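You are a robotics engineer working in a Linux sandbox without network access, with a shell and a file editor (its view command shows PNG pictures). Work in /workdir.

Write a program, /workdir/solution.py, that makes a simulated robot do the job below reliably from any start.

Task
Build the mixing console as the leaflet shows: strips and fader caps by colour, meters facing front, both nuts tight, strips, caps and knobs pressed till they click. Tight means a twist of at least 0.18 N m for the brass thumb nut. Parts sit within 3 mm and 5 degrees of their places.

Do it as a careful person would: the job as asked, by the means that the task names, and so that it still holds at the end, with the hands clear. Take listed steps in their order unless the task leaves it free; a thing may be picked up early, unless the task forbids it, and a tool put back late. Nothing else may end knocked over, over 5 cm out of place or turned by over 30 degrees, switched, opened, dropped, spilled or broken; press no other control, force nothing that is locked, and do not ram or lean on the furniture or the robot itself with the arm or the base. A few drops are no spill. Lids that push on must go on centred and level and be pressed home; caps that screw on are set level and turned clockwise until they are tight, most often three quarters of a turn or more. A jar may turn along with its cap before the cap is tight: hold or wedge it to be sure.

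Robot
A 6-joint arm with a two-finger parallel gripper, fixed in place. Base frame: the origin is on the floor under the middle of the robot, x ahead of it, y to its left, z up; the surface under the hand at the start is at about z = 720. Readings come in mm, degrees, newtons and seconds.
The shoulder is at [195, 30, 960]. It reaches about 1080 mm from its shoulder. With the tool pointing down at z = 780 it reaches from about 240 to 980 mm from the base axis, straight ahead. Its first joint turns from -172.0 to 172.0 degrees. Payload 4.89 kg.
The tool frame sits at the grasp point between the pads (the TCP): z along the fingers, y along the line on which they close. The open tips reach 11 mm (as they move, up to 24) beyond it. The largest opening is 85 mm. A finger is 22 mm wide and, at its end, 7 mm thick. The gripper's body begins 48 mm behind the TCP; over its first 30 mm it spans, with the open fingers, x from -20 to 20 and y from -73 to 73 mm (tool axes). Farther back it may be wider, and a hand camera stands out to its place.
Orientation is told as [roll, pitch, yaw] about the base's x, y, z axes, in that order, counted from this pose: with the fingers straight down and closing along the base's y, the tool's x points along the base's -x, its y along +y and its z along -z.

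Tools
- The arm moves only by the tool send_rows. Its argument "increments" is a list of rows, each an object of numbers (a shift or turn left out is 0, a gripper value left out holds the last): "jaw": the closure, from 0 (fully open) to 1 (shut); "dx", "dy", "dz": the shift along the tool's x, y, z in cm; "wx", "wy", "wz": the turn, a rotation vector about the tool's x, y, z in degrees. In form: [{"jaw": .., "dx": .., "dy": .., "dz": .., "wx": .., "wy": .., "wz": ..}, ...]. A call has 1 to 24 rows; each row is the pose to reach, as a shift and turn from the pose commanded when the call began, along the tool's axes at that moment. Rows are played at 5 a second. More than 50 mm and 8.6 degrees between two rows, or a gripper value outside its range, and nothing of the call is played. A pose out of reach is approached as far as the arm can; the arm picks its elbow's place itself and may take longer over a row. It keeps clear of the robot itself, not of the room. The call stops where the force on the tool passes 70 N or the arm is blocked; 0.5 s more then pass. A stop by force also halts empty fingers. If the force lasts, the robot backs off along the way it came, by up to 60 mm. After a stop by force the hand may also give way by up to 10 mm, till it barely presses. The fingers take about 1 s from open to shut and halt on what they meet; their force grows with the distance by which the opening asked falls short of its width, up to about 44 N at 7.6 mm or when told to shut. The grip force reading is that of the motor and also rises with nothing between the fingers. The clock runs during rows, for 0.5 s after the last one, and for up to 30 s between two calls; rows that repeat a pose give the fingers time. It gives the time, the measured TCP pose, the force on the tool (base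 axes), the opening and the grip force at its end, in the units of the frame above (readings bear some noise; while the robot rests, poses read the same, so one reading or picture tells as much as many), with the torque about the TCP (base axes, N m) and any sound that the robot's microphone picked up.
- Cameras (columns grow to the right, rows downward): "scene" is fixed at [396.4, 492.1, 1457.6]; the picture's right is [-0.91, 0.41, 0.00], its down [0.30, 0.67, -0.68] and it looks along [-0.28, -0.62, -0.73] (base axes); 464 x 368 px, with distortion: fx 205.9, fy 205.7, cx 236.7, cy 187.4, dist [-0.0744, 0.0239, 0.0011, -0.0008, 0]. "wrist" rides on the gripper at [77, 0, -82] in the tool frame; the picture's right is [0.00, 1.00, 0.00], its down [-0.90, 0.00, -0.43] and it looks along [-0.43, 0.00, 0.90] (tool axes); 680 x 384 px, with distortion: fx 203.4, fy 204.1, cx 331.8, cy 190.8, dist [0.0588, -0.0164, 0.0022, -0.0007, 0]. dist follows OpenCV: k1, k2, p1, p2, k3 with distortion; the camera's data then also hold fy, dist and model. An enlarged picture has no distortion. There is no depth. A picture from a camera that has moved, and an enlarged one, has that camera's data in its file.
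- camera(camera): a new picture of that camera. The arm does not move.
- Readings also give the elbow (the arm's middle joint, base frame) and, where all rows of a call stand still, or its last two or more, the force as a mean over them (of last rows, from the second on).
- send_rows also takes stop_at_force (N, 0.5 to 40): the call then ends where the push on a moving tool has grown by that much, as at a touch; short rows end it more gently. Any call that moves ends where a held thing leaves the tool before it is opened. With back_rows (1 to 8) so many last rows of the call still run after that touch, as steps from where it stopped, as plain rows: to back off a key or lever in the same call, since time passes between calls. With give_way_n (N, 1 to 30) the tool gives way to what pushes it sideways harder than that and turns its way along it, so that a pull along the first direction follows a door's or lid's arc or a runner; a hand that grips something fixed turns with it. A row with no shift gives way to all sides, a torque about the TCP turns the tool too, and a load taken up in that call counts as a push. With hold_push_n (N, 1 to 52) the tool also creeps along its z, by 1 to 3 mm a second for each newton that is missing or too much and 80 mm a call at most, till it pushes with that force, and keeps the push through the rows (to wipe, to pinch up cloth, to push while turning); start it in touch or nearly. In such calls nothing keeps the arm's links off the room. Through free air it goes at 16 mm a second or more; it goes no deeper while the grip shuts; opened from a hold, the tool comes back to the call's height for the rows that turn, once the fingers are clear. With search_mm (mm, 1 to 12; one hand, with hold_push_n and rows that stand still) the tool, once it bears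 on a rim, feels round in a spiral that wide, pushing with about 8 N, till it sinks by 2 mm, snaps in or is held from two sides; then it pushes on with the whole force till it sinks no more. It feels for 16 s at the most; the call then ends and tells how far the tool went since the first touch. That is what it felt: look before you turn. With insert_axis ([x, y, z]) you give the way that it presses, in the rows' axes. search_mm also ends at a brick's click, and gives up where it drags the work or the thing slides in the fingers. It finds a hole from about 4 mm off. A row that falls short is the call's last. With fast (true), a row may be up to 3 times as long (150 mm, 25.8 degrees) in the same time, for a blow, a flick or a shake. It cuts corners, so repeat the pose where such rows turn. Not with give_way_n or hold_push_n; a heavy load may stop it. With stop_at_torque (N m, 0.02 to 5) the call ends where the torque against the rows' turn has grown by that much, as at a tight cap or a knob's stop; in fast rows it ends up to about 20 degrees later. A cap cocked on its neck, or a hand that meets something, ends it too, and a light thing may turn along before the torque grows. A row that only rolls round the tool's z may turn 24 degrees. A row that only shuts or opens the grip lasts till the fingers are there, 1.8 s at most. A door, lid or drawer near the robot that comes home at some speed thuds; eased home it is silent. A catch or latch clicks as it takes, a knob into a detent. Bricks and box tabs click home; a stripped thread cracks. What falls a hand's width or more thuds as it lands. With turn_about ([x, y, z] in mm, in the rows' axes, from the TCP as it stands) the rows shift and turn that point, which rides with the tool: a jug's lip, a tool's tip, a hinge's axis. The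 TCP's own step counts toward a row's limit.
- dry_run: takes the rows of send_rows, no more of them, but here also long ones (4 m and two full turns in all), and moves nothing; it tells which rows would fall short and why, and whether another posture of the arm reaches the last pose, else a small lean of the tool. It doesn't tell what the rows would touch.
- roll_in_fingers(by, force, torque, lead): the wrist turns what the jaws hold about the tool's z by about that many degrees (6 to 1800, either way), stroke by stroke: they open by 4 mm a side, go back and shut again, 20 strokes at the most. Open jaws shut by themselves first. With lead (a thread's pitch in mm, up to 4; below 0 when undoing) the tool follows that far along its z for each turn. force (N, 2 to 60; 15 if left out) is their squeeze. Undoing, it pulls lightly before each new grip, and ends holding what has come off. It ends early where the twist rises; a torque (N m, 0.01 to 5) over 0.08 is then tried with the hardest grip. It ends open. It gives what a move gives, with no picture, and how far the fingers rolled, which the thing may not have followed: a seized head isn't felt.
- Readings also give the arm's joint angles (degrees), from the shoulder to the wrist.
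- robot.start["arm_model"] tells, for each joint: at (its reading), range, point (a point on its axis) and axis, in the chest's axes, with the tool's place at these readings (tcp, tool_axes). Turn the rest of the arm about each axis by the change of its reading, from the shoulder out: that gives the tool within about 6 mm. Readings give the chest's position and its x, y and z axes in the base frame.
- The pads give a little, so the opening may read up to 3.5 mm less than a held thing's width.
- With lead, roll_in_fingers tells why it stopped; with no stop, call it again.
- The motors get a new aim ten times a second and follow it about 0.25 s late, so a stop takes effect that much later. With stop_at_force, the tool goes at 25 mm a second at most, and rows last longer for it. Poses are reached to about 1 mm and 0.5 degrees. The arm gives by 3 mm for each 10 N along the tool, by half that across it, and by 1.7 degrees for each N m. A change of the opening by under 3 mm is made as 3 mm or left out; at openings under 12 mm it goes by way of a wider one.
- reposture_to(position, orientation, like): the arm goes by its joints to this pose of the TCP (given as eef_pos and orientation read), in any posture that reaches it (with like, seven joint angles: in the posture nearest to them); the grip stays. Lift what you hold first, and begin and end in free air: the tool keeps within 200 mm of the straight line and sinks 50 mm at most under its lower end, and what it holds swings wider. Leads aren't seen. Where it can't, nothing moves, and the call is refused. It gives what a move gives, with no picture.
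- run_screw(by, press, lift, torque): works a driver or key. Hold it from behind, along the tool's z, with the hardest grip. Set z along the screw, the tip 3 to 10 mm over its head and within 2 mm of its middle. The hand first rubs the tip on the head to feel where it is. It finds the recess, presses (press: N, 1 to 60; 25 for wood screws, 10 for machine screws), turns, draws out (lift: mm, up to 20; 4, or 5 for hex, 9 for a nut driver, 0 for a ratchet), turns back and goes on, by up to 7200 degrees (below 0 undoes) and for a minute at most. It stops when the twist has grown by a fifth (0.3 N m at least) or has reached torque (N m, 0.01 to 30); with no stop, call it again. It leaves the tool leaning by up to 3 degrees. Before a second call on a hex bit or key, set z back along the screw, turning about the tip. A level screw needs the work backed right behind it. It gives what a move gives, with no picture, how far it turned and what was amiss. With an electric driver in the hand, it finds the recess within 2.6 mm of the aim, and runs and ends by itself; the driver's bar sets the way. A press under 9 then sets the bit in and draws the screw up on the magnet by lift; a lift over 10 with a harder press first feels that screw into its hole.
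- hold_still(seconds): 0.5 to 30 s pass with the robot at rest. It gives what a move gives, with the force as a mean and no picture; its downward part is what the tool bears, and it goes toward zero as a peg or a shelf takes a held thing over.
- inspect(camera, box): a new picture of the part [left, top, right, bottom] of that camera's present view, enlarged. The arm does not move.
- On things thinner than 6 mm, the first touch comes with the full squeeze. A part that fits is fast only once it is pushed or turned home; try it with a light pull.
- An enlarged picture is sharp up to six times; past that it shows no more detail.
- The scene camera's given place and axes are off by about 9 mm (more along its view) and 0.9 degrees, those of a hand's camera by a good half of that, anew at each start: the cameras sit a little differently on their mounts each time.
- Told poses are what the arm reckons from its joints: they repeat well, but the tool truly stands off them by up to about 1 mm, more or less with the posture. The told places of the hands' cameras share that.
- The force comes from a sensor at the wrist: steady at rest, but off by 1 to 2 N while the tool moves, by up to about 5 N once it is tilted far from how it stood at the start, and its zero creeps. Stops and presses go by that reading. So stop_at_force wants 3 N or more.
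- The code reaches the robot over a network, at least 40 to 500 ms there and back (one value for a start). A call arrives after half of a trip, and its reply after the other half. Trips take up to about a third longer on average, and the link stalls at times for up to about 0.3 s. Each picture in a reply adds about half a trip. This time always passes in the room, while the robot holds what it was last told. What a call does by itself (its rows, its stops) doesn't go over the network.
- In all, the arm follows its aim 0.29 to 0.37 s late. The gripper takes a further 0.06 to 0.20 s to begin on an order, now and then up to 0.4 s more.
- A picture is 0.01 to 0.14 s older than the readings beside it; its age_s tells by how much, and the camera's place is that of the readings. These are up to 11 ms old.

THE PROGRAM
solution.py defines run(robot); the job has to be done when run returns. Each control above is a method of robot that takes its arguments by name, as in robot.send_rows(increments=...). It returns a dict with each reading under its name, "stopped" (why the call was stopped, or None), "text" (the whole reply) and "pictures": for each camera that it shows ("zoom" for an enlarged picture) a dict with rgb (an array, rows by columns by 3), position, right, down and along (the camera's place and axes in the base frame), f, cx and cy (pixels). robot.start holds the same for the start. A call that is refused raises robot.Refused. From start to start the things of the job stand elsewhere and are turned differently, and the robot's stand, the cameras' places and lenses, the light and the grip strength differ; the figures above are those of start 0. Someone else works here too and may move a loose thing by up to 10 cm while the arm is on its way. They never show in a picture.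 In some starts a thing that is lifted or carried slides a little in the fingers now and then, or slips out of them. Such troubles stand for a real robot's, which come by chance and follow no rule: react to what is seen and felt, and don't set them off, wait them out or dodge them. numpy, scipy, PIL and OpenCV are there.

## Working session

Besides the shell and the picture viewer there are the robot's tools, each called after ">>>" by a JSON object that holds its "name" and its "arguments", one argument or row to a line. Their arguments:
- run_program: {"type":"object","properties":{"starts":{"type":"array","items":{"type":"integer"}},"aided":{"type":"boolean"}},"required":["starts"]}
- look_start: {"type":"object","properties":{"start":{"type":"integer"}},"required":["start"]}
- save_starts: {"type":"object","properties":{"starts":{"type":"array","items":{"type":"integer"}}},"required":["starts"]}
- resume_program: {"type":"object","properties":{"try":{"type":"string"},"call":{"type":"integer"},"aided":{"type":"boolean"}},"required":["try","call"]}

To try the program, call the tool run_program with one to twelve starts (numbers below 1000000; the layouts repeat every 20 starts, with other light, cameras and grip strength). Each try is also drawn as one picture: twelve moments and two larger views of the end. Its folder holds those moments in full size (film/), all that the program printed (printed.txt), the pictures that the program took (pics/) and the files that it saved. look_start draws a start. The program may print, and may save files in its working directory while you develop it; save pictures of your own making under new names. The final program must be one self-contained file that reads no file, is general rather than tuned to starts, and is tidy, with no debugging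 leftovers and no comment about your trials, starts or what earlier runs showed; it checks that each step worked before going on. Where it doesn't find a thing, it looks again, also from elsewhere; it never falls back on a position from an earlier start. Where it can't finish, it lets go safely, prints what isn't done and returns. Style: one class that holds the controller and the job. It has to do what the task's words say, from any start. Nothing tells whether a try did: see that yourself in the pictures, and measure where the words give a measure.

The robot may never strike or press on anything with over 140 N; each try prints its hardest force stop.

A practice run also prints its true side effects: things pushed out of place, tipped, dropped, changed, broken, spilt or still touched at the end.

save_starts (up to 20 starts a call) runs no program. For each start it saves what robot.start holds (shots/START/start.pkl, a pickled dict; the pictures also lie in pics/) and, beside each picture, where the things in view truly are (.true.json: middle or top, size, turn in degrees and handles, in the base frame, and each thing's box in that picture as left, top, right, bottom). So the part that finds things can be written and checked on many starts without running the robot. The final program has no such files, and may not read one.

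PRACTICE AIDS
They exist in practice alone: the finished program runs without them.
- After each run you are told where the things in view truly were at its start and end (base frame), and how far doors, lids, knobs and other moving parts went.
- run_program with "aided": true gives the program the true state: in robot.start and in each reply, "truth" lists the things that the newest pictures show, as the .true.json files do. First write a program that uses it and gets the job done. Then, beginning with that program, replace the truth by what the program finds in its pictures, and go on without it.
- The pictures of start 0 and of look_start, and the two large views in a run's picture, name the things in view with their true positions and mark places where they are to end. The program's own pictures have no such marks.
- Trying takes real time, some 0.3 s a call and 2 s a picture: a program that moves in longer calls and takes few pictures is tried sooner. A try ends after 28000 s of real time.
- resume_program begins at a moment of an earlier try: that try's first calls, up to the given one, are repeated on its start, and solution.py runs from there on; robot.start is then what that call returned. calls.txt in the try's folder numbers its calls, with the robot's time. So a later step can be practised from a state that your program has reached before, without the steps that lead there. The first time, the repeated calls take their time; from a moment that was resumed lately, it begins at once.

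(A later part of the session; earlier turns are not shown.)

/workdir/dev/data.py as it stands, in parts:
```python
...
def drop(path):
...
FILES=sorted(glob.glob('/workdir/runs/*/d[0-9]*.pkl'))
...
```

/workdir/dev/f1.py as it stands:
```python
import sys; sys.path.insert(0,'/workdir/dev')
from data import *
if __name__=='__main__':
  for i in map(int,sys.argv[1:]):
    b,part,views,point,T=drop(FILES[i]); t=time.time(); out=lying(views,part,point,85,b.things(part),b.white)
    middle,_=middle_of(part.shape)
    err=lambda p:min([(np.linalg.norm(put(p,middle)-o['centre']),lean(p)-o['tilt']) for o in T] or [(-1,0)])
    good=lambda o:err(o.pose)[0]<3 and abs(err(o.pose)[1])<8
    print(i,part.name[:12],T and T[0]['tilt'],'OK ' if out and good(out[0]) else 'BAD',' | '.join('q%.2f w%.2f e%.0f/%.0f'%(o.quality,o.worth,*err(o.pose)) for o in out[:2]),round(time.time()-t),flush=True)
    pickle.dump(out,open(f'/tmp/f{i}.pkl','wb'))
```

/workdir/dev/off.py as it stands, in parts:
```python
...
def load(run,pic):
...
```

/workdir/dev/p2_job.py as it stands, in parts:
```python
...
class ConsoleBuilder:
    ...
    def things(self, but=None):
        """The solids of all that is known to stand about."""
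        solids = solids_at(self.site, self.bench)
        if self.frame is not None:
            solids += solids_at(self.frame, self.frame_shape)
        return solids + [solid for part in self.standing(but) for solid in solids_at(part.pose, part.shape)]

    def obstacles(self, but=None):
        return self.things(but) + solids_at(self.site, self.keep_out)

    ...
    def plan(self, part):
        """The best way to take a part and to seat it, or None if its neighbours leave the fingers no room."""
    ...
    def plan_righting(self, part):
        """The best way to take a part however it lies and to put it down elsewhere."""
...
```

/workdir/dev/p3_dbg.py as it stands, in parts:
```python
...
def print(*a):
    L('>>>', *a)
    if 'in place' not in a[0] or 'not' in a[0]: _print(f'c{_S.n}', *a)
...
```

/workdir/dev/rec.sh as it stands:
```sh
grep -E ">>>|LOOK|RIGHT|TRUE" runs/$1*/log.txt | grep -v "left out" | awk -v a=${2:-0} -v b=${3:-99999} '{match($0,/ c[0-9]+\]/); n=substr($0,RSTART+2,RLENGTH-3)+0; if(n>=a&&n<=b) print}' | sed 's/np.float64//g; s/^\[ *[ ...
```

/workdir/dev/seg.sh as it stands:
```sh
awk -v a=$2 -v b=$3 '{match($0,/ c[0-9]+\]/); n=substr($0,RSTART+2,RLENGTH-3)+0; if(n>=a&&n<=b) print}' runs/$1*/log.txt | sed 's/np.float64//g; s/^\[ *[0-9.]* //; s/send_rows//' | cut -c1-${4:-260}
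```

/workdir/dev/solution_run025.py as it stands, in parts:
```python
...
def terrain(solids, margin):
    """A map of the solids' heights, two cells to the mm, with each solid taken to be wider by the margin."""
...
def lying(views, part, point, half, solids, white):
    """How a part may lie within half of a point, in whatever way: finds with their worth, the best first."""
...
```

>>> {"name": "run_program", "arguments": {
  "starts": [94,95,96,97,98,99,100,101,30,31,33,36],
  "aided": true
}}

```text
start 94: the program ran to its end; ended at 1180 s after 436 calls; force stops 0; side effects: none; picture: runs/028_start94/film.png
truly, at the start (base frame, mm): meter bridge middle [797.0, -458.0, 769.0], turned -90.0 degrees; red channel strip middle [687.0, 115.0, 770.0], turned -90.0 degrees; yellow channel strip middle [699.0, 15.0, 770.0], turned -90.0 degrees; green channel strip middle [687.0, 215.0, 770.0], turned -90.0 degrees; blue channel strip middle [699.0, 65.0, 770.0], turned -90.0 degrees; white main strip middle [687.0, 165.0, 769.0], turned -90.0 degrees; brass thumb nut middle [732.0, -395.0, 755.0], turned -90.0 degrees; brass thumb nut middle [732.0, -465.0, 755.0], turned -90.0 degrees; red fader cap middle [615.0, -455.0, 754.0], turned -102.0 degrees; yellow fader cap middle [615.0, -355.0, 754.0], turned -96.0 degrees; green fader cap middle [615.0, -555.0, 754.0], turned -90.0 degrees; blue fader cap middle [615.0, -405.0, 754.0], turned -84.0 degrees; white fader cap middle [615.0, -505.0, 754.0], turned -78.0 degrees; gain knob middle [675.0, -360.0, 755.0], turned -90.0 degrees; gain knob middle [675.0, -410.0, 755.0], turned -40.0 degrees; gain knob middle [675.0, -460.0, 755.0], turned 10.0 degrees
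truly, at the end (base frame, mm): meter bridge middle [748.0, -170.0, 807.0], turned -90.0 degrees; red channel strip middle [673.0, -78.0, 784.0], turned -90.0 degrees; yellow channel strip middle [673.0, -124.0, 784.0], turned -90.0 degrees; green channel strip middle [673.0, -170.0, 784.0], turned -90.0 degrees; blue channel strip middle [673.0, -216.0, 784.0], turned -90.0 degrees; white main strip middle [673.0, -262.0, 783.0], turned -90.0 degrees; brass thumb nut middle [750.0, -62.0, 799.0], turned -116.0 degrees; brass thumb nut middle [750.0, -278.0, 799.0], turned -117.0 degrees; red fader cap middle [636.0, -78.0, 802.0], turned -90.0 degrees; yellow fader cap middle [636.0, -124.0, 802.0], turned -90.0 degrees; green fader cap middle [636.0, -170.0, 802.0], turned -90.0 degrees; blue fader cap middle [636.0, -216.0, 802.0], turned -90.0 degrees; white fader cap middle [636.0, -262.0, 802.0], turned -90.0 degrees; gain knob middle [706.0, -216.0, 803.0], turned -89.0 degrees; gain knob middle [706.0, -124.0, 803.0], turned -90.0 degrees; gain knob middle [706.0, -78.0, 803.0], turned -90.0 degrees
c120 green strip: it slipped out of the fingers
c210 right nut: it slipped out of the fingers
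c436 the console is built
clock 1179.8 calls 436 cpu 237 real 2525

start 95: the program ran to its end; ended at 1258 s after 364 calls; force stops 0; side effects: none; picture: runs/028_start95/film.png
truly, at the start (base frame, mm): meter bridge middle [697.0, -558.0, 769.0], turned -90.0 degrees; red channel strip middle [587.0, 15.0, 770.0], turned -90.0 degrees; yellow channel strip middle [599.0, -85.0, 770.0], turned -90.0 degrees; green channel strip middle [587.0, 115.0, 770.0], turned -90.0 degrees; blue channel strip middle [599.0, -35.0, 770.0], turned -90.0 degrees; white main strip middle [587.0, 65.0, 769.0], turned -90.0 degrees; brass thumb nut middle [632.0, -495.0, 755.0], turned -90.0 degrees; brass thumb nut middle [632.0, -565.0, 755.0], turned -90.0 degrees; red fader cap middle [515.0, -555.0, 754.0], turned -102.0 degrees; yellow fader cap middle [515.0, -455.0, 754.0], turned -96.0 degrees; green fader cap middle [515.0, -655.0, 754.0], turned -90.0 degrees; blue fader cap middle [515.0, -505.0, 754.0], turned -84.0 degrees; white fader cap middle [515.0, -605.0, 754.0], turned -78.0 degrees; gain knob middle [575.0, -460.0, 755.0], turned -90.0 degrees; gain knob middle [575.0, -510.0, 755.0], turned -40.0 degrees; gain knob middle [575.0, -560.0, 755.0], turned 10.0 degrees
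truly, at the end (base frame, mm): meter bridge middle [648.0, -270.0, 807.0], turned -90.0 degrees; red channel strip middle [573.0, -178.0, 784.0], turned -90.0 degrees; yellow channel strip middle [573.0, -224.0, 784.0], turned -90.0 degrees; green channel strip middle [573.0, -270.0, 784.0], turned -90.0 degrees; blue channel strip middle [573.0, -316.0, 784.0], turned -90.0 degrees; white main strip middle [573.0, -362.0, 783.0], turned -90.0 degrees; brass thumb nut middle [650.0, -162.0, 799.0], turned -120.0 degrees; brass thumb nut middle [650.0, -378.0, 799.0], turned -119.0 degrees; red fader cap middle [536.0, -178.0, 802.0], turned -90.0 degrees; yellow fader cap middle [536.0, -224.0, 802.0], turned -90.0 degrees; green fader cap middle [536.0, -270.0, 802.0], turned -90.0 degrees; blue fader cap middle [536.0, -316.0, 802.0], turned -90.0 degrees; white fader cap middle [536.0, -362.0, 802.0], turned -90.0 degrees; gain knob middle [606.0, -316.0, 803.0], turned -89.0 degrees; gain knob middle [606.0, -178.0, 803.0], turned -89.0 degrees; gain knob middle [606.0, -224.0, 803.0], turned -89.0 degrees
c364 the console is built
clock 1257.5 calls 364 cpu 164 real 2414

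start 96: the simulator could not run this start; take another

start 97: the program ran to its end; ended at 1012 s after 353 calls; force stops 0; side effects: none; picture: runs/028_start97/film.png
truly, at the start (base frame, mm): meter bridge middle [747.0, -458.0, 769.0], turned -90.0 degrees; red channel strip middle [637.0, 115.0, 770.0], turned -90.0 degrees; yellow channel strip middle [649.0, 15.0, 770.0], turned -90.0 degrees; green channel strip middle [637.0, 215.0, 770.0], turned -90.0 degrees; blue channel strip middle [649.0, 65.0, 770.0], turned -90.0 degrees; white main strip middle [637.0, 165.0, 769.0], turned -90.0 degrees; brass thumb nut middle [682.0, -395.0, 755.0], turned -90.0 degrees; brass thumb nut middle [682.0, -465.0, 755.0], turned -90.0 degrees; red fader cap middle [565.0, -455.0, 754.0], turned -102.0 degrees; yellow fader cap middle [565.0, -355.0, 754.0], turned -96.0 degrees; green fader cap middle [565.0, -555.0, 754.0], turned -90.0 degrees; blue fader cap middle [565.0, -405.0, 754.0], turned -84.0 degrees; white fader cap middle [565.0, -505.0, 754.0], turned -78.0 degrees; gain knob middle [625.0, -360.0, 755.0], turned -90.0 degrees; gain knob middle [625.0, -410.0, 755.0], turned -40.0 degrees; gain knob middle [625.0, -460.0, 755.0], turned 10.0 degrees
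truly, at the end (base frame, mm): meter bridge middle [698.0, -171.0, 807.0], turned -90.0 degrees; red channel strip middle [623.0, -78.0, 784.0], turned -90.0 degrees; yellow channel strip middle [623.0, -124.0, 784.0], turned -90.0 degrees; green channel strip middle [623.0, -170.0, 784.0], turned -90.0 degrees; blue channel strip middle [623.0, -216.0, 784.0], turned -90.0 degrees; white main strip middle [623.0, -262.0, 783.0], turned -90.0 degrees; brass thumb nut middle [700.0, -62.0, 799.0], turned -117.0 degrees; brass thumb nut middle [700.0, -278.0, 799.0], turned -116.0 degrees; red fader cap middle [586.0, -78.0, 802.0], turned -90.0 degrees; yellow fader cap middle [586.0, -124.0, 802.0], turned -90.0 degrees; green fader cap middle [586.0, -170.0, 802.0], turned -90.0 degrees; blue fader cap middle [586.0, -216.0, 802.0], turned -90.0 degrees; white fader cap middle [586.0, -262.0, 802.0], turned -90.0 degrees; gain knob middle [656.0, -216.0, 803.0], turned -90.0 degrees; gain knob middle [656.0, -124.0, 803.0], turned -90.0 degrees; gain knob middle [656.0, -78.0, 803.0], turned -90.0 degrees
c353 the console is built
clock 1012.2 calls 353 cpu 154 real 2325

start 98: the program did not end by itself; ended at 556 s after 216 calls; force stops 0; side effects: none; picture: runs/028_start98/film.png
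truly, at the start (base frame, mm): meter bridge middle [797.0, -508.0, 769.0], turned -90.0 degrees; red channel strip middle [687.0, 65.0, 770.0], turned -90.0 degrees; yellow channel strip middle [699.0, -35.0, 770.0], turned -90.0 degrees; green channel strip middle [687.0, 165.0, 770.0], turned -90.0 degrees; blue channel strip middle [699.0, 15.0, 770.0], turned -90.0 degrees; white main strip middle [687.0, 115.0, 769.0], turned -90.0 degrees; brass thumb nut middle [732.0, -445.0, 755.0], turned -90.0 degrees; brass thumb nut middle [732.0, -515.0, 755.0], turned -90.0 degrees; red fader cap middle [615.0, -505.0, 754.0], turned -102.0 degrees; yellow fader cap middle [615.0, -405.0, 754.0], turned -96.0 degrees; green fader cap middle [615.0, -605.0, 754.0], turned -90.0 degrees; blue fader cap middle [615.0, -455.0, 754.0], turned -84.0 degrees; white fader cap middle [615.0, -555.0, 754.0], turned -78.0 degrees; gain knob middle [675.0, -410.0, 755.0], turned -90.0 degrees; gain knob middle [675.0, -460.0, 755.0], turned -40.0 degrees; gain knob middle [675.0, -510.0, 755.0], turned 10.0 degrees
truly, at the end (base frame, mm): meter bridge middle [797.0, -508.0, 769.0], turned -90.0 degrees; red channel strip middle [673.0, -128.0, 784.0], turned -90.0 degrees; yellow channel strip middle [672.0, -174.0, 784.0], turned -90.0 degrees; green channel strip middle [687.0, 165.0, 770.0], turned -90.0 degrees; blue channel strip middle [672.0, -266.0, 784.0], turned -90.0 degrees; white main strip middle [627.0, -320.0, 798.0], turned -95.0 degrees; brass thumb nut middle [732.0, -445.0, 755.0], turned -90.0 degrees; brass thumb nut middle [732.0, -515.0, 755.0], turned -90.0 degrees; red fader cap middle [615.0, -505.0, 754.0], turned -102.0 degrees; yellow fader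 cap middle [615.0, -405.0, 754.0], turned -96.0 degrees; green fader cap middle [615.0, -605.0, 754.0], turned -90.0 degrees; blue fader cap middle [615.0, -455.0, 754.0], turned -84.0 degrees; white fader cap middle [615.0, -555.0, 754.0], turned -78.0 degrees; gain knob middle [675.0, -410.0, 755.0], turned -90.0 degrees; gain knob middle [675.0, -460.0, 755.0], turned -40.0 degrees; gain knob middle [675.0, -510.0, 755.0], turned 10.0 degrees
c101 white strip: it slipped out of the fingers
c168 white strip: it slipped out of the fingers
c202 white strip: it slipped out of the fingers

start 99: the program ran to its end; ended at 1236 s after 462 calls; force stops 0; side effects: none; picture: runs/028_start99/film.png
truly, at the start (base frame, mm): meter bridge middle [747.0, -558.0, 769.0], turned -90.0 degrees; red channel strip middle [637.0, 15.0, 770.0], turned -90.0 degrees; yellow channel strip middle [649.0, -85.0, 770.0], turned -90.0 degrees; green channel strip middle [637.0, 115.0, 770.0], turned -90.0 degrees; blue channel strip middle [649.0, -35.0, 770.0], turned -90.0 degrees; white main strip middle [637.0, 65.0, 769.0], turned -90.0 degrees; brass thumb nut middle [682.0, -495.0, 755.0], turned -90.0 degrees; brass thumb nut middle [682.0, -565.0, 755.0], turned -90.0 degrees; red fader cap middle [565.0, -555.0, 754.0], turned -102.0 degrees; yellow fader cap middle [565.0, -455.0, 754.0], turned -96.0 degrees; green fader cap middle [565.0, -655.0, 754.0], turned -90.0 degrees; blue fader cap middle [565.0, -505.0, 754.0], turned -84.0 degrees; white fader cap middle [565.0, -605.0, 754.0], turned -78.0 degrees; gain knob middle [625.0, -460.0, 755.0], turned -90.0 degrees; gain knob middle [625.0, -510.0, 755.0], turned -40.0 degrees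; gain knob middle [625.0, -560.0, 755.0], turned 10.0 degrees
truly, at the end (base frame, mm): meter bridge middle [697.0, -271.0, 807.0], turned -90.0 degrees; red channel strip middle [623.0, -178.0, 784.0], turned -90.0 degrees; yellow channel strip middle [623.0, -224.0, 784.0], turned -90.0 degrees; green channel strip middle [623.0, -270.0, 784.0], turned -90.0 degrees; blue channel strip middle [623.0, -316.0, 784.0], turned -90.0 degrees; white main strip middle [623.0, -362.0, 783.0], turned -90.0 degrees; brass thumb nut middle [699.0, -162.0, 799.0], turned -119.0 degrees; brass thumb nut middle [700.0, -378.0, 799.0], turned -48.0 degrees; red fader cap middle [586.0, -178.0, 802.0], turned -90.0 degrees; yellow fader cap middle [586.0, -224.0, 802.0], turned -90.0 degrees; green fader cap middle [586.0, -270.0, 802.0], turned -90.0 degrees; blue fader cap middle [586.0, -316.0, 802.0], turned -90.0 degrees; white fader cap middle [586.0, -362.0, 802.0], turned -90.0 degrees; gain knob middle [656.0, -316.0, 803.0], turned -91.0 degrees; gain knob middle [656.0, -224.0, 803.0], turned -90.0 degrees; gain knob middle [656.0, -178.0, 803.0], turned -90.0 degrees
c68 blue strip: it slipped out of the fingers
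c250 right nut: it slipped out of the fingers
c462 the console is built
clock 1235.7 calls 462 cpu 309 real 2700

start 100: the program ran to its end; ended at 1195 s after 409 calls; force stops 0; side effects: none; picture: runs/028_start100/film.png
truly, at the start (base frame, mm): meter bridge middle [747.0, -458.0, 769.0], turned -90.0 degrees; red channel strip middle [637.0, 115.0, 770.0], turned -90.0 degrees; yellow channel strip middle [649.0, 15.0, 770.0], turned -90.0 degrees; green channel strip middle [637.0, 215.0, 770.0], turned -90.0 degrees; blue channel strip middle [649.0, 65.0, 770.0], turned -90.0 degrees; white main strip middle [637.0, 165.0, 769.0], turned -90.0 degrees; brass thumb nut middle [682.0, -395.0, 755.0], turned -90.0 degrees; brass thumb nut middle [682.0, -465.0, 755.0], turned -90.0 degrees; red fader cap middle [565.0, -455.0, 754.0], turned -102.0 degrees; yellow fader cap middle [565.0, -355.0, 754.0], turned -96.0 degrees; green fader cap middle [565.0, -555.0, 754.0], turned -90.0 degrees; blue fader cap middle [565.0, -405.0, 754.0], turned -84.0 degrees; white fader cap middle [565.0, -505.0, 754.0], turned -78.0 degrees; gain knob middle [625.0, -360.0, 755.0], turned -90.0 degrees; gain knob middle [625.0, -410.0, 755.0], turned -40.0 degrees; gain knob middle [625.0, -460.0, 755.0], turned 10.0 degrees
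truly, at the end (base frame, mm): meter bridge middle [698.0, -171.0, 807.0], turned -90.0 degrees; red channel strip middle [623.0, -78.0, 784.0], turned -90.0 degrees; yellow channel strip middle [623.0, -124.0, 784.0], turned -90.0 degrees; green channel strip middle [623.0, -170.0, 784.0], turned -90.0 degrees; blue channel strip middle [623.0, -216.0, 784.0], turned -90.0 degrees; white main strip middle [624.0, -262.0, 783.0], turned -90.0 degrees; brass thumb nut middle [700.0, -62.0, 799.0], turned -115.0 degrees; brass thumb nut middle [701.0, -278.0, 799.0], turned -116.0 degrees; red fader cap middle [586.0, -78.0, 802.0], turned -90.0 degrees; yellow fader cap middle [586.0, -124.0, 802.0], turned -90.0 degrees; green fader cap middle [586.0, -170.0, 802.0], turned -90.0 degrees; blue fader cap middle [586.0, -216.0, 802.0], turned -90.0 degrees; white fader cap middle [587.0, -262.0, 802.0], turned -90.0 degrees; gain knob middle [656.0, -216.0, 803.0], turned -89.0 degrees; gain knob middle [656.0, -170.0, 803.0], turned -90.0 degrees; gain knob middle [656.0, -78.0, 803.0], turned -90.0 degrees
c156 meter bridge: the console frame is not to be seen
c409 the console is built
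clock 1194.5 calls 409 cpu 203 real 2436

start 101: the program ran to its end; ended at 1187 s after 461 calls; force stops 0; side effects: none; picture: runs/028_start101/film.png
truly, at the start (base frame, mm): meter bridge middle [697.0, -558.0, 769.0], turned -90.0 degrees; red channel strip middle [587.0, 15.0, 770.0], turned -90.0 degrees; yellow channel strip middle [599.0, -85.0, 770.0], turned -90.0 degrees; green channel strip middle [587.0, 115.0, 770.0], turned -90.0 degrees; blue channel strip middle [599.0, -35.0, 770.0], turned -90.0 degrees; white main strip middle [587.0, 65.0, 769.0], turned -90.0 degrees; brass thumb nut middle [632.0, -495.0, 755.0], turned -90.0 degrees; brass thumb nut middle [632.0, -565.0, 755.0], turned -90.0 degrees; red fader cap middle [515.0, -555.0, 754.0], turned -102.0 degrees; yellow fader cap middle [515.0, -455.0, 754.0], turned -96.0 degrees; green fader cap middle [515.0, -655.0, 754.0], turned -90.0 degrees; blue fader cap middle [515.0, -505.0, 754.0], turned -84.0 degrees; white fader cap middle [515.0, -605.0, 754.0], turned -78.0 degrees; gain knob middle [575.0, -460.0, 755.0], turned -90.0 degrees; gain knob middle [575.0, -510.0, 755.0], turned -40.0 degrees; gain knob middle [575.0, -560.0, 755.0], turned 10.0 degrees
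truly, at the end (base frame, mm): meter bridge middle [647.0, -268.0, 807.0], turned -90.0 degrees; red channel strip middle [572.0, -178.0, 784.0], turned -90.0 degrees; yellow channel strip middle [572.0, -224.0, 784.0], turned -90.0 degrees; green channel strip middle [573.0, -270.0, 784.0], turned -90.0 degrees; blue channel strip middle [573.0, -316.0, 784.0], turned -90.0 degrees; white main strip middle [573.0, -362.0, 783.0], turned -90.0 degrees; brass thumb nut middle [650.0, -377.0, 799.0], turned -133.0 degrees; brass thumb nut middle [649.0, -161.0, 799.0], turned -111.0 degrees; red fader cap middle [535.0, -178.0, 802.0], turned -90.0 degrees; yellow fader cap middle [535.0, -224.0, 802.0], turned -90.0 degrees; green fader cap middle [536.0, -270.0, 802.0], turned -90.0 degrees; blue fader cap middle [536.0, -316.0, 802.0], turned -90.0 degrees; white fader cap middle [536.0, -362.0, 802.0], turned -90.0 degrees; gain knob middle [606.0, -316.0, 803.0], turned -89.0 degrees; gain knob middle [605.0, -224.0, 803.0], turned -90.0 degrees; gain knob middle [605.0, -178.0, 803.0], turned -90.0 degrees
c166 meter bridge: it does not go into its place
c221 right nut: it slipped out of the fingers
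c461 the console is built
clock 1186.8 calls 461 cpu 233 real 2565

start 30: the program ran to its end; ended at 1116 s after 382 calls; force stops 0; side effects: none; picture: runs/028_start30/film.png
truly, at the start (base frame, mm): meter bridge middle [797.0, -458.0, 769.0], turned -90.0 degrees; red channel strip middle [687.0, 115.0, 770.0], turned -90.0 degrees; yellow channel strip middle [699.0, 15.0, 770.0], turned -90.0 degrees; green channel strip middle [687.0, 215.0, 770.0], turned -90.0 degrees; blue channel strip middle [699.0, 65.0, 770.0], turned -90.0 degrees; white main strip middle [687.0, 165.0, 769.0], turned -90.0 degrees; brass thumb nut middle [732.0, -395.0, 755.0], turned -90.0 degrees; brass thumb nut middle [732.0, -465.0, 755.0], turned -90.0 degrees; red fader cap middle [615.0, -455.0, 754.0], turned -102.0 degrees; yellow fader cap middle [615.0, -355.0, 754.0], turned -96.0 degrees; green fader cap middle [615.0, -555.0, 754.0], turned -90.0 degrees; blue fader cap middle [615.0, -405.0, 754.0], turned -84.0 degrees; white fader cap middle [615.0, -505.0, 754.0], turned -78.0 degrees; gain knob middle [675.0, -360.0, 755.0], turned -90.0 degrees; gain knob middle [675.0, -410.0, 755.0], turned -40.0 degrees; gain knob middle [675.0, -460.0, 755.0], turned 10.0 degrees
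truly, at the end (base frame, mm): meter bridge middle [747.0, -170.0, 807.0], turned -90.0 degrees; red channel strip middle [673.0, -78.0, 784.0], turned -90.0 degrees; yellow channel strip middle [673.0, -124.0, 784.0], turned -90.0 degrees; green channel strip middle [673.0, -170.0, 784.0], turned -90.0 degrees; blue channel strip middle [673.0, -216.0, 784.0], turned -90.0 degrees; white main strip middle [673.0, -262.0, 783.0], turned -90.0 degrees; brass thumb nut middle [750.0, -62.0, 799.0], turned -116.0 degrees; brass thumb nut middle [750.0, -278.0, 799.0], turned -117.0 degrees; red fader cap middle [636.0, -78.0, 802.0], turned -90.0 degrees; yellow fader cap middle [636.0, -124.0, 802.0], turned -90.0 degrees; green fader cap middle [636.0, -170.0, 802.0], turned -90.0 degrees; blue fader cap middle [636.0, -216.0, 802.0], turned -90.0 degrees; white fader cap middle [636.0, -262.0, 802.0], turned -90.0 degrees; gain knob middle [706.0, -216.0, 803.0], turned -95.0 degrees; gain knob middle [706.0, -170.0, 803.0], turned -89.0 degrees; gain knob middle [706.0, -78.0, 803.0], turned -90.0 degrees
c93 white strip: it slipped out of the fingers
c382 the console is built
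clock 1116.0 calls 382 cpu 197 real 2404

start 31: the simulator could not run this start; take another

start 33: the program ran to its end; ended at 1346 s after 458 calls; force stops 0; side effects: none; picture: runs/028_start33/film.png
truly, at the start (base frame, mm): meter bridge middle [597.0, -558.0, 769.0], turned -90.0 degrees; red channel strip middle [487.0, 15.0, 770.0], turned -90.0 degrees; yellow channel strip middle [499.0, -85.0, 770.0], turned -90.0 degrees; green channel strip middle [487.0, 115.0, 770.0], turned -90.0 degrees; blue channel strip middle [499.0, -35.0, 770.0], turned -90.0 degrees; white main strip middle [487.0, 65.0, 769.0], turned -90.0 degrees; brass thumb nut middle [532.0, -495.0, 755.0], turned -90.0 degrees; brass thumb nut middle [532.0, -565.0, 755.0], turned -90.0 degrees; red fader cap middle [415.0, -555.0, 754.0], turned -102.0 degrees; yellow fader cap middle [415.0, -455.0, 754.0], turned -96.0 degrees; green fader cap middle [415.0, -655.0, 754.0], turned -90.0 degrees; blue fader cap middle [415.0, -505.0, 754.0], turned -84.0 degrees; white fader cap middle [415.0, -605.0, 754.0], turned -78.0 degrees; gain knob middle [475.0, -460.0, 755.0], turned -90.0 degrees; gain knob middle [475.0, -510.0, 755.0], turned -40.0 degrees; gain knob middle [475.0, -560.0, 755.0], turned 10.0 degrees
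truly, at the end (base frame, mm): meter bridge middle [547.0, -271.0, 807.0], turned -90.0 degrees; red channel strip middle [473.0, -178.0, 784.0], turned -90.0 degrees; yellow channel strip middle [473.0, -224.0, 784.0], turned -90.0 degrees; green channel strip middle [473.0, -270.0, 784.0], turned -90.0 degrees; blue channel strip middle [473.0, -316.0, 784.0], turned -90.0 degrees; white main strip middle [473.0, -362.0, 783.0], turned -90.0 degrees; brass thumb nut middle [550.0, -378.0, 799.0], turned -118.0 degrees; brass thumb nut middle [550.0, -162.0, 799.0], turned -120.0 degrees; red fader cap middle [436.0, -178.0, 802.0], turned -90.0 degrees; yellow fader cap middle [436.0, -225.0, 802.0], turned -90.0 degrees; green fader cap middle [436.0, -270.0, 802.0], turned -90.0 degrees; blue fader cap middle [436.0, -317.0, 802.0], turned -90.0 degrees; white fader cap middle [436.0, -363.0, 802.0], turned -90.0 degrees; gain knob middle [506.0, -316.0, 803.0], turned -90.0 degrees; gain knob middle [506.0, -270.0, 803.0], turned -90.0 degrees; gain knob middle [506.0, -178.0, 803.0], turned -88.0 degrees
c163 meter bridge: it does not go into its place
c329 green fader cap: it slipped out of the fingers
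c458 the console is built
clock 1345.5 calls 458 cpu 208 real 2513

start 36: the program ran to its end; ended at 1222 s after 385 calls; force stops 0; side effects: none; picture: runs/028_start36/film.png
truly, at the start (base frame, mm): meter bridge middle [747.0, -508.0, 769.0], turned -90.0 degrees; red channel strip middle [637.0, 65.0, 770.0], turned -90.0 degrees; yellow channel strip middle [649.0, -35.0, 770.0], turned -90.0 degrees; green channel strip middle [637.0, 165.0, 770.0], turned -90.0 degrees; blue channel strip middle [649.0, 15.0, 770.0], turned -90.0 degrees; white main strip middle [637.0, 115.0, 769.0], turned -90.0 degrees; brass thumb nut middle [682.0, -445.0, 755.0], turned -90.0 degrees; brass thumb nut middle [682.0, -515.0, 755.0], turned -90.0 degrees; red fader cap middle [565.0, -505.0, 754.0], turned -102.0 degrees; yellow fader cap middle [565.0, -405.0, 754.0], turned -96.0 degrees; green fader cap middle [565.0, -605.0, 754.0], turned -90.0 degrees; blue fader cap middle [565.0, -455.0, 754.0], turned -84.0 degrees; white fader cap middle [565.0, -555.0, 754.0], turned -78.0 degrees; gain knob middle [625.0, -410.0, 755.0], turned -90.0 degrees; gain knob middle [625.0, -460.0, 755.0], turned -40.0 degrees; gain knob middle [625.0, -510.0, 755.0], turned 10.0 degrees
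truly, at the end (base frame, mm): meter bridge middle [698.0, -220.0, 807.0], turned -90.0 degrees; red channel strip middle [623.0, -128.0, 784.0], turned -90.0 degrees; yellow channel strip middle [623.0, -174.0, 784.0], turned -90.0 degrees; green channel strip middle [623.0, -220.0, 784.0], turned -90.0 degrees; blue channel strip middle [624.0, -266.0, 784.0], turned -90.0 degrees; white main strip middle [624.0, -312.0, 783.0], turned -90.0 degrees; brass thumb nut middle [701.0, -328.0, 799.0], turned -114.0 degrees; brass thumb nut middle [700.0, -112.0, 799.0], turned -117.0 degrees; red fader cap middle [586.0, -128.0, 802.0], turned -90.0 degrees; yellow fader cap middle [586.0, -174.0, 802.0], turned -90.0 degrees; green fader cap middle [586.0, -220.0, 802.0], turned -90.0 degrees; blue fader cap middle [587.0, -266.0, 802.0], turned -90.0 degrees; white fader cap middle [587.0, -312.0, 802.0], turned -90.0 degrees; gain knob middle [657.0, -266.0, 803.0], turned -90.0 degrees; gain knob middle [656.0, -174.0, 803.0], turned -90.0 degrees; gain knob middle [656.0, -128.0, 803.0], turned -90.0 degrees
c47 yellow strip: it slipped out of the fingers
c385 the console is built
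clock 1222.2 calls 385 cpu 208 real 2465
```

```bash
cd /workdir; free -m; cat /sys/fs/cgroup/memory.max /sys/fs/cgroup/memory.peak 2>/dev/null; cat /sys/fs/cgroup/memory.events 2>/dev/null; ls runs | grep 028; tail -5 runs/028_start98/log.txt | cut -c1-250; cat runs/028_start98/printed.txt | tail -5; for s in 96 31; do tail -3 runs/028_start$s/log.txt | cut -c1-200; done; bash dev/rec.sh 028_start98 90 300 220; df -h /workdir | tail -1
```

```text
               total        used        free      shared  buff/cache   available
Mem:            3984         369        3044          13         812        3615
Swap:              0           0           0
028_start100
028_start101
028_start30
028_start31
028_start33
028_start36
028_start94
028_start95
028_start96
028_start97
028_start98
028_start99
[ 543.8 c211]    send_rows  [666.1, -326.2, 967.2] [-0.1, 9.9, -39.7] F [-0.5, 0.3, -0.4] g 84.8 
[ 543.8 c212]    inspect pic 81 [129, 8, 535, 238]
[ 547.4 c213]    send_rows  [620.7, -252.4, 971.1] [0.1, -19.9, -84.5] F [1.1, 0.1, -0.8] g 84.8 
[ 547.4 c214]    inspect pic 82 [146, 0, 517, 209]
[ 555.8 c215]    send_rows  [663.3, -288.4, 971.6] [0.2, -20.0, -174.6] F [-0.1, 0.0, -0.3] g 84.8 
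c101 white strip: it slipped out of the fingers
c168 white strip: it slipped out of the fingers
c202 white strip: it slipped out of the fingers
[ 803.0 c270]    send_rows  [586.0, -220.0, 858.2] [-0.4, -0.1, 0.4] F [-0.2, -0.2, 0.6] g 18.2 
[ 804.7 c271]    send_rows  [685.9, -219.8, 919.7] [-0.1, 9.9, 0.3] F [0.8, 0.5, 0.1] g 85.1 
[ 804.7 c272]    inspect pic 72 [161, 26, 512, 224]
[ 462.6 c193] TRUE brass thumb nut [750.0, -111.0, 799.0] yaw -26.0 tilt 0 [792.0, 806.0]
[ 499.9 c193]    roll_in_fingers {'by': 720, 'force': 15, 'torque': 0.25, 'lead': 1.0} [749.8, -110.6, 824.8] [0.0, -0.2, -42.2] F [-0.4, 0.1, 0.2] g 42.3 fingers rolled: 372.0 | strokes: 5 | stopped:
[ 506.0 c194]    send_rows  [749.7, -110.6, 854.3] [0.0, -0.2, -42.2] F [-0.6, -0.2, 0.1] g 42.3 
c93] >>> red strip: in place
c100] TRUE white main strip [687.0, 115.0, 782.0] yaw 0.0 tilt 0 [761.0, 803.0]
c101] TRUE white main strip [675.0, -223.0, 800.0] yaw 6.0 tilt 44 [767.0, 834.0]
c101] >>> white strip: it slipped out of the fingers
c115] LOOK white strip [ 677. -176.  794.] 70 [(0.73, (1.09), [669.37, -208.37, 784.36, 43.29, -6.87, 2.81], 44), (0.24, (-2.21), [667.92, -176.55, 858.28, -176.84, -22.67, -14.49], 178)]
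c125] LOOK white strip [ 675. -223.  800.] 15 [(0.76, (1.27), [669.34, -208.29, 784.31, 43.35, -7.11, 2.87], 44)]
c125] RIGHT white strip lean 44 w2.5 open+10 cost 52/52 pickslant 44 placeslant 0 lean-> 0 drop -28.0 at [ 520. -243.  720.] tcp [-30.   6.  56.]
c132] TRUE white main strip [674.0, -223.0, 822.0] yaw 6.0 tilt 44 [789.0, 855.0]
c133] TRUE white main strip [520.0, -250.0, 767.0] yaw -90.0 tilt 0 [746.0, 789.0]
c134] TRUE white main strip [519.0, -250.0, 749.0] yaw -90.0 tilt 0 [728.0, 770.0]
c135] TRUE white main strip [519.0, -250.0, 741.0] yaw -90.0 tilt 0 [720.0, 762.0]
c150] LOOK white strip [ 520. -250.  732.] 70 [(0.85, (1.51), [519.89, -242.41, 720.11, 0.61, -0.01, -89.94], 1), (0.85, (1.51), [519.87, -242.41, 720.1, 0.57, -0.02, -89.93], 1)]
c161] LOOK white strip [ 520. -249.  741.] 15 [(0.82, (1.42), [519.65, -242.38, 719.81, 0.28, 0.13, -89.91], 0), (0.82, (1.42), [519.65, -242.38, 719.81, 0.29, 0.13, -89.91], 0)]
c168] TRUE white main strip [523.0, -250.0, 741.0] yaw -90.0 tilt 0 [720.0, 762.0]
c168] >>> white strip: it slipped out of the fingers
c183] LOOK white strip [ 520. -249.  732.] 70 [(0.86, (1.56), [523.02, -242.4, 719.84, 0.08, 0.04, -89.85], 0), (0.41, (-0.0), [522.98, -246.21, 772.29, 1.35, 172.81, 91.22], 173)]
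c194] LOOK white strip [ 523. -249.  741.] 15 [(0.85, (1.5), [523.14, -242.26, 719.77, 0.35, 0.12, -89.85], 0), (0.38, (-0.05), [522.77, -246.19, 772.78, -7.08, 172.11, 85.52], 172)]
c201] TRUE white main strip [523.0, -250.0, 771.0] yaw -90.0 tilt 0 [750.0, 792.0]
c202] TRUE white main strip [627.0, -320.0, 798.0] yaw -5.0 tilt 83 [779.0, 817.0]
c202] >>> white strip: it slipped out of the fingers
/dev/vda        252G   11G   71G  13% /
```

```bash
cd /workdir; dmesg 2>/dev/null | grep -i -E "oom|killed" | tail -8; cat dev/fall.sh; cat dev/data.py | head -40; nproc
```

```text
export OMP_NUM_THREADS=1 OPENBLAS_NUM_THREADS=1; cd /workdir
python3 dev/f1.py $(echo "$@" | tr ' ' '\n' | sed -n '1~2p') > /tmp/o1 2>&1 & python3 dev/f1.py $(echo "$@" | tr ' ' '\n' | sed -n '2~2p') > /tmp/o2 2>&1; wait; sort -n /tmp/o1 /tmp/o2
exec(open('/workdir/dev/off.py').read().split("if __name__")[0])
import time
def drop(path):
    d=pickle.load(open(path,'rb'))
    b=ConsoleBuilder(types.SimpleNamespace(start=_start,Refused=KeyError))
    b.frame=b.site=d['frame']; b.floor=d['floor']; b.white=d['white']; b.bench,b.keep_out=bench_model(),keep_out_model()
    b.steps=steps_of(['red','yellow','green','blue','white']); b.parts=[p for s in b.steps for p in s]
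    for p in b.parts: p.pose,p.seated=d['parts'][p.name]
    b.P={p.name:p for p in b.parts}; b.tool=shift(0,0,2000)
    views=[]
    for v in d['views']:
        rgb=v['rgb'].astype(np.float32)
        views.append(Record(rgb=rgb,tone=np.sqrt(rgb+8),told=v['told'],pose=v['pose'],blurred={},f=v['f'],dist=None,centre=v['centre'],size=np.array(rgb.shape[1::-1]),screens=v['screens']))
    part=b.P[d['name']]
    key={'strip':f'{part.colour} ','bridge':'meter','nut':'brass','cap':f'{part.colour} fader','knob':'gain'}[part.sort]
    T=[o for o in d['truth'] if o['name'].startswith(key) and (part.sort!='strip' or 'strip' in o['name'])]
    T.sort(key=lambda o:np.linalg.norm(np.array(o['centre'][:2])-d['point'][:2]))
    return b,part,views,d['point'],T
FILES=sorted(glob.glob('/workdir/runs/*/d[0-9]*.pkl'))
if __name__=='__main__':
    for i,f in enumerate(FILES):
        b,part,views,point,T=drop(f)
        print(i,f[14:],part.name,[(np.round(np.array(o['centre'])-point).tolist(),o['tilt']) for o in T[:1]])
2
```

```bash
cd /workdir; cat > /tmp/mem.py <<'E'
import resource,sys,tracemalloc
def M(t): print(t, 'rss',resource.getrusage(0).ru_maxrss//1024, 'traced', [x>>20 for x in tracemalloc.get_traced_memory()],flush=True); tracemalloc.reset_peak()
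M('start')
exec(open('/workdir/dev/data.py').read().split("if __name__=='__main__':\n    for i")[0])
tracemalloc.start()
M('import')
names={}
for i,f in enumerate(FILES): names.setdefault(pickle.load(open(f,'rb'))['name'].split()[-1] if 'knob' not in pickle.load(open(f,'rb'))['name'] else 'knob',i)
print(names)
for k,i in names.items():
    b,part,views,point,T=drop(FILES[i]); M('load '+k)
    if k=='strip':
        g=terrain(b.obstacles(),3); M('terrain %s'%(g.heights.shape,)); del g
        b.plan(b.parts[3]); M('plan')
    r=lying(views,part,point,70,b.things(part),b.white); M('lying '+k)
    part.pose=r[0].pose
    try: b.plan_righting(part)
    except RuntimeError as e: print(e)
    M('righting '+k)
E
OMP_NUM_THREADS=1 python3 /tmp/mem.py; ps aux --sort=-rss | head -5 | cut -c1-200
```

```text
start rss 12 traced [0, 0]
import rss 92 traced [0, 0]
{'strip': 0, 'bridge': 2, 'nut': 3, 'cap': 5, 'knob': 44}
load strip rss 133 traced [31, 37]
terrain (2832, 1652) rss 152 traced [49, 49]
plan rss 205 traced [32, 102]
lying strip rss 243 traced [83, 102]
righting strip rss 513 traced [83, 235]
load bridge rss 513 traced [32, 121]
lying bridge rss 513 traced [117, 146]
righting bridge rss 516 traced [116, 221]
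load nut rss 516 traced [32, 154]
lying nut rss 516 traced [72, 73]
righting nut rss 516 traced [72, 173]
load cap rss 516 traced [33, 109]
lying cap rss 516 traced [78, 81]
righting cap rss 516 traced [78, 149]
load knob rss 516 traced [33, 116]
lying knob rss 516 traced [87, 89]
righting knob rss 516 traced [87, 200]
USER       PID %CPU %MEM    VSZ   RSS TTY      STAT START   TIME COMMAND
root         1  0.5  0.3  66520 14252 ?        S<Ll Dec27   2:59 /process_api --firecracker-init --addr 0.0.0.0:2024 --max-ws-buffer-size 32768 --block-local-connections --log-vsock-port 5002 --contro
agent     1780  0.0  0.1   7112  4220 ?        R    02:27   0:00 ps aux --sort=-rss
agent      444  0.0  0.0   6020  3392 ?        Ss   Dec27   0:00 bash /dev/fd/3
```

```bash
cd /workdir; grep -n "plan meter" runs/028_start101/log.txt | head -2 | cut -c1-100; bash dev/seg.sh 028_start101 126 168 230 | grep -v -E "inspect|landed"
```

```text
271:[ 183.4 c125] plan meter bridge (30, [698.97, -558.03, 795.26, 0.0, 0.0, -89.98], 40, 0, -23.3)
402:[ 324.2 c195] plan meter bridge (30, [691.3, -560.11, 795.26, 0.0, 0.0, -89.85], 40, 0, -23.3)
c126]      [698.5, -558.2, 858.2] [0.0, 0.1, -90.0] F [0.3, 0.5, -0.2] g 40.4 
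c127]      [698.6, -558.4, 820.4] [0.0, 0.1, -90.0] F [0.3, 0.0, 0.3] g 40.4 
c128] check meter bridge [697.97, -558.03, 748.14, 0.0, 0.0, 0.02] -> [697.37, -557.72, 748.14, 0.0, 0.0, -0.09]
c128] check q [0.64, 0.46, 0.8, 0.77, 0.84, 0.74, 0.87, 0.78, 0.85, 0.96, 0.84, 1.0, 0.83, 0.66, 0.87, 0.98]
c129]     {'stop_at_force': 5} [698.6, -558.1, 795.1] [0.0, 0.1, -90.0] F [0.6, 0.3, 1.0] g 40.4 
c130]      [698.6, -558.1, 795.2] [0.0, 0.0, -90.0] F [0.0, 0.8, 2.9] g 30.0 
c131] TRUE meter bridge [698.0, -558.0, 776.0] yaw 0.0 tilt 0 [755.0, 798.0]
c131]      [698.9, -557.9, 802.8] [0.0, 0.1, -90.0] F [1.2, -0.5, -2.1] g 30.0 
c132] TRUE meter bridge [647.0, -271.0, 837.0] yaw 0.0 tilt 0 [816.0, 858.0]
c132]      [648.2, -271.3, 867.6] [0.0, 0.1, -90.0] F [0.7, -0.2, -2.4] g 30.0 
c134] HELD meter bridge [ 0.03 -0.12  0.02] [-0.59  0.3   3.08] [0.71, 0.7, 0.51, 0.6, 0.77, 0.44, 0.59, 0.52, 0.46, 0.69, 0.5, 0.31, 0.7, 0.57, 0.77, 0.59, 0.59, 0.77, 0.58]
c134] see_frame [580.56, -270.36, 748.02, 0.0, 0.0, -0.06] [0.8]
c134] PLACE meter bridge frame [580.56, -270.36, 748.02, 0.0, 0.0, -0.06] seat [647.16, -270.43, 786.22, 0.0, 0.0, -0.06] nominal [647.16, -270.43, 786.22, 0.0, 0.0, -0.06] [0.8]
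c135] TRUE meter bridge [647.0, -270.0, 841.0] yaw 0.0 tilt 0 [820.0, 862.0]
c135]      [647.8, -269.7, 871.0] [0.0, 0.1, -90.0] F [0.1, 0.0, -2.2] g 30.0 
c137] HELD meter bridge [ 0.03  0.15 -0.01] [ 0.03 -0.09 -0.26] [0.77]
c137] see_frame [580.52, -270.37, 748.14, 0.0, 0.0, -0.03] [0.78]
c137] PLACE meter bridge frame [580.52, -270.37, 748.14, 0.0, 0.0, -0.03] seat [647.12, -270.4, 786.34, 0.0, 0.0, -0.03] nominal [647.12, -270.4, 786.34, 0.0, 0.0, -0.03] [0.78]
c138] TRUE meter bridge [647.0, -271.0, 830.0] yaw 0.0 tilt 0 [809.0, 851.0]
c138]      [647.9, -270.9, 860.3] [0.0, 0.1, -90.0] F [0.3, 0.1, -1.9] g 30.0 
c139] TRUE meter bridge [647.0, -270.0, 807.0] yaw 0.0 tilt 0 [786.0, 828.0]
c139]     {'stop_at_force': 4} [647.6, -269.9, 837.8] [0.1, -0.1, -89.9] F [-0.1, 0.0, -1.6] g 30.0 stopped in row 18: the force on the tool changed by as much as was asked; the commanded pose now lies on the row's line, as far al
c139] ENTER meter bridge True (False,) height 1.57 off [ 0.3  -0.26 -1.57 -0.04 -0.08 -0.12]
c140]     {'hold_push_n': 8} [647.7, -269.9, 837.8] [0.0, -0.1, -89.9] F [-0.9, 0.6, 4.4] g 30.0 
c140] pressed (8,) height 1.57 off [ 0.3  -0.16 -1.57  0.06 -0.08 -0.12]
c141]     {'hold_push_n': 2} [647.7, -270.0, 837.8] [0.0, -0.1, -89.9] F [-0.1, -0.4, -0.2] g 30.0 
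c141] pressed (2,) height 1.57 off [ 0.2  -0.16 -1.57  0.06 -0.08 -0.12]
c142]      [647.6, -270.1, 866.7] [0.0, -0.1, -89.9] F [0.1, 0.3, -2.9] g 30.0 
c143]      [647.7, -270.1, 871.2] [0.1, -0.1, -89.9] F [0.0, 0.2, -2.6] g 30.0 
c145] HELD meter bridge [0.03 0.23 0.03] [ 0.19  0.07 -0.02] [0.76]
c145] see_frame [580.53, -270.39, 748.01, 0.0, 0.0, -0.04] [0.82]
c145] PLACE meter bridge frame [580.53, -270.39, 748.01, 0.0, 0.0, -0.04] seat [647.13, -270.44, 786.21, 0.0, 0.0, -0.04] nominal [647.13, -270.44, 786.21, 0.0, 0.0, -0.04] [0.82]
c146]      [648.0, -270.2, 860.3] [0.1, -0.1, -89.9] F [0.4, -0.1, -1.7] g 30.0 
c147]     {'stop_at_force': 4} [648.2, -270.5, 837.9] [0.0, -0.2, -89.9] F [0.5, -0.2, -1.3] g 30.0 stopped in row 18: the force on the tool changed by as much as was asked; the commanded pose now lies on the row's line, as far al
c147] ENTER meter bridge True (True,) height 1.82 off [-0.28  0.43 -1.82  0.09  0.06 -0.1 ]
c148]     {'hold_push_n': 8} [648.3, -270.7, 837.7] [0.1, -0.2, -89.9] F [-1.3, 1.5, 7.0] g 30.0 
c148] pressed (8,) height 1.62 off [-0.48  0.53 -1.62 -0.01  0.06 -0.1 ]
c149]     {'hold_push_n': 2} [648.2, -270.8, 837.8] [0.1, -0.2, -89.9] F [0.0, 0.1, 0.3] g 30.0 
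c149] pressed (2,) height 1.72 off [-0.58  0.43 -1.72 -0.01  0.06 -0.1 ]
c150]      [648.2, -270.7, 866.7] [0.0, -0.1, -89.9] F [-0.1, 0.4, -2.9] g 30.0 
c151]      [647.8, -269.4, 870.9] [0.2, -0.5, -89.9] F [0.0, 0.1, -2.4] g 30.0 
c153] HELD meter bridge [0.06 0.12 0.02] [-0.14  0.05  0.07] [0.72, 0.72, 0.45, 0.71, 0.74, 0.45, 0.7, 0.47, 0.44, 0.72, 0.49, 0.68, 0.72, 0.57, 0.73, 0.56, 0.57, 0.74, 0.55]
c153] see_frame [580.54, -270.29, 747.95, 0.0, 0.0, -0.02] [0.77]
c153] PLACE meter bridge frame [580.54, -270.29, 747.95, 0.0, 0.0, -0.02] seat [647.14, -270.31, 786.15, 0.0, 0.0, -0.02] nominal [647.14, -270.31, 786.15, 0.0, 0.0, -0.02] [0.77]
c154]      [647.2, -270.2, 860.2] [0.2, -0.5, -89.9] F [0.2, 0.5, -1.2] g 30.0 
c155]     {'stop_at_force': 4} [648.0, -270.4, 837.7] [0.1, -0.2, -89.9] F [0.5, 0.5, -1.6] g 30.0 stopped in row 18: the force on the tool changed by as much as was asked; the commanded pose now lies on the row's line, as far alo
c155] ENTER meter bridge True (True,) height 1.62 off [-0.56  0.32 -1.61  0.05  0.18 -0.06]
c156]     {'hold_push_n': 8} [648.1, -270.6, 837.6] [0.1, -0.2, -89.9] F [-1.5, 2.3, 6.4] g 30.0 
c156] pressed (8,) height 1.52 off [-0.76  0.42 -1.51  0.05  0.18 -0.06]
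c157]     {'hold_push_n': 2} [648.1, -270.6, 837.6] [0.1, -0.2, -89.9] F [0.2, 1.2, 0.2] g 30.0 
c157] pressed (2,) height 1.52 off [-0.76  0.42 -1.51  0.05  0.18 -0.06]
c158]      [648.0, -270.7, 867.4] [0.1, -0.1, -89.9] F [0.4, -0.3, -2.4] g 30.0 
c159]      [647.6, -269.8, 870.3] [0.2, -0.5, -89.9] F [0.3, 0.0, -2.4] g 30.0 
c161] HELD meter bridge [ 0.01 -0.08  0.02] [ 0.36 -0.01 -0.12] [0.73, 0.72, 0.45, 0.71, 0.73, 0.45, 0.72, 0.48, 0.66, 0.74, 0.47, 0.65, 0.74, 0.57, 0.7, 0.55, 0.61, 0.46, 0.55]
c161] see_frame [580.61, -270.22, 747.96, 0.0, 0.0, 0.0] [0.72]
c161] PLACE meter bridge frame [580.61, -270.22, 747.96, 0.0, 0.0, 0.0] seat [647.21, -270.22, 786.16, 0.0, 0.0, 0.0] nominal [647.21, -270.22, 786.16, 0.0, 0.0, 0.0] [0.72]
c162]      [647.8, -269.9, 860.1] [0.2, -0.5, -89.9] F [0.5, 0.2, -1.7] g 30.0 
c163]     {'stop_at_force': 4} [648.0, -270.1, 837.8] [0.2, -0.2, -89.9] F [0.6, 0.0, -1.9] g 30.0 stopped in row 18: the force on the tool changed by as much as was asked; the commanded pose now lies on the row's line, as far alo
c163] ENTER meter bridge True (True,) height 1.82 off [ 0.08  0.25 -1.82 -0.04  0.1  -0.02]
c164]     {'hold_push_n': 8} [648.1, -270.3, 837.7] [0.1, -0.2, -89.9] F [-1.1, 1.2, 6.7] g 30.0 
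c164] pressed (8,) height 1.72 off [-0.12  0.35 -1.72  0.06  0.1  -0.02]
c165]     {'hold_push_n': 2} [648.0, -270.2, 837.9] [0.2, -0.2, -89.9] F [0.7, 0.1, -1.9] g 30.0 
c165] pressed (2,) height 1.92 off [-0.03  0.25 -1.92 -0.04  0.1  -0.02]
c166]      [648.2, -270.3, 867.2] [0.2, -0.2, -89.9] F [0.0, 0.0, -2.2] g 30.0 
c166] >>> meter bridge: it does not go into its place
c167] TRUE meter bridge [647.0, -270.0, 871.0] yaw 0.0 tilt 0 [850.0, 892.0]
c167]      [648.0, -269.7, 901.6] [0.2, -0.2, -89.9] F [0.0, -0.4, -2.5] g 30.0 
c168] TRUE meter bridge [690.0, -560.0, 796.0] yaw 0.0 tilt 0 [774.0, 817.0]
c168]      [690.7, -559.9, 825.9] [0.3, -0.5, -89.9] F [0.4, -0.4, -1.2] g 30.0 
```

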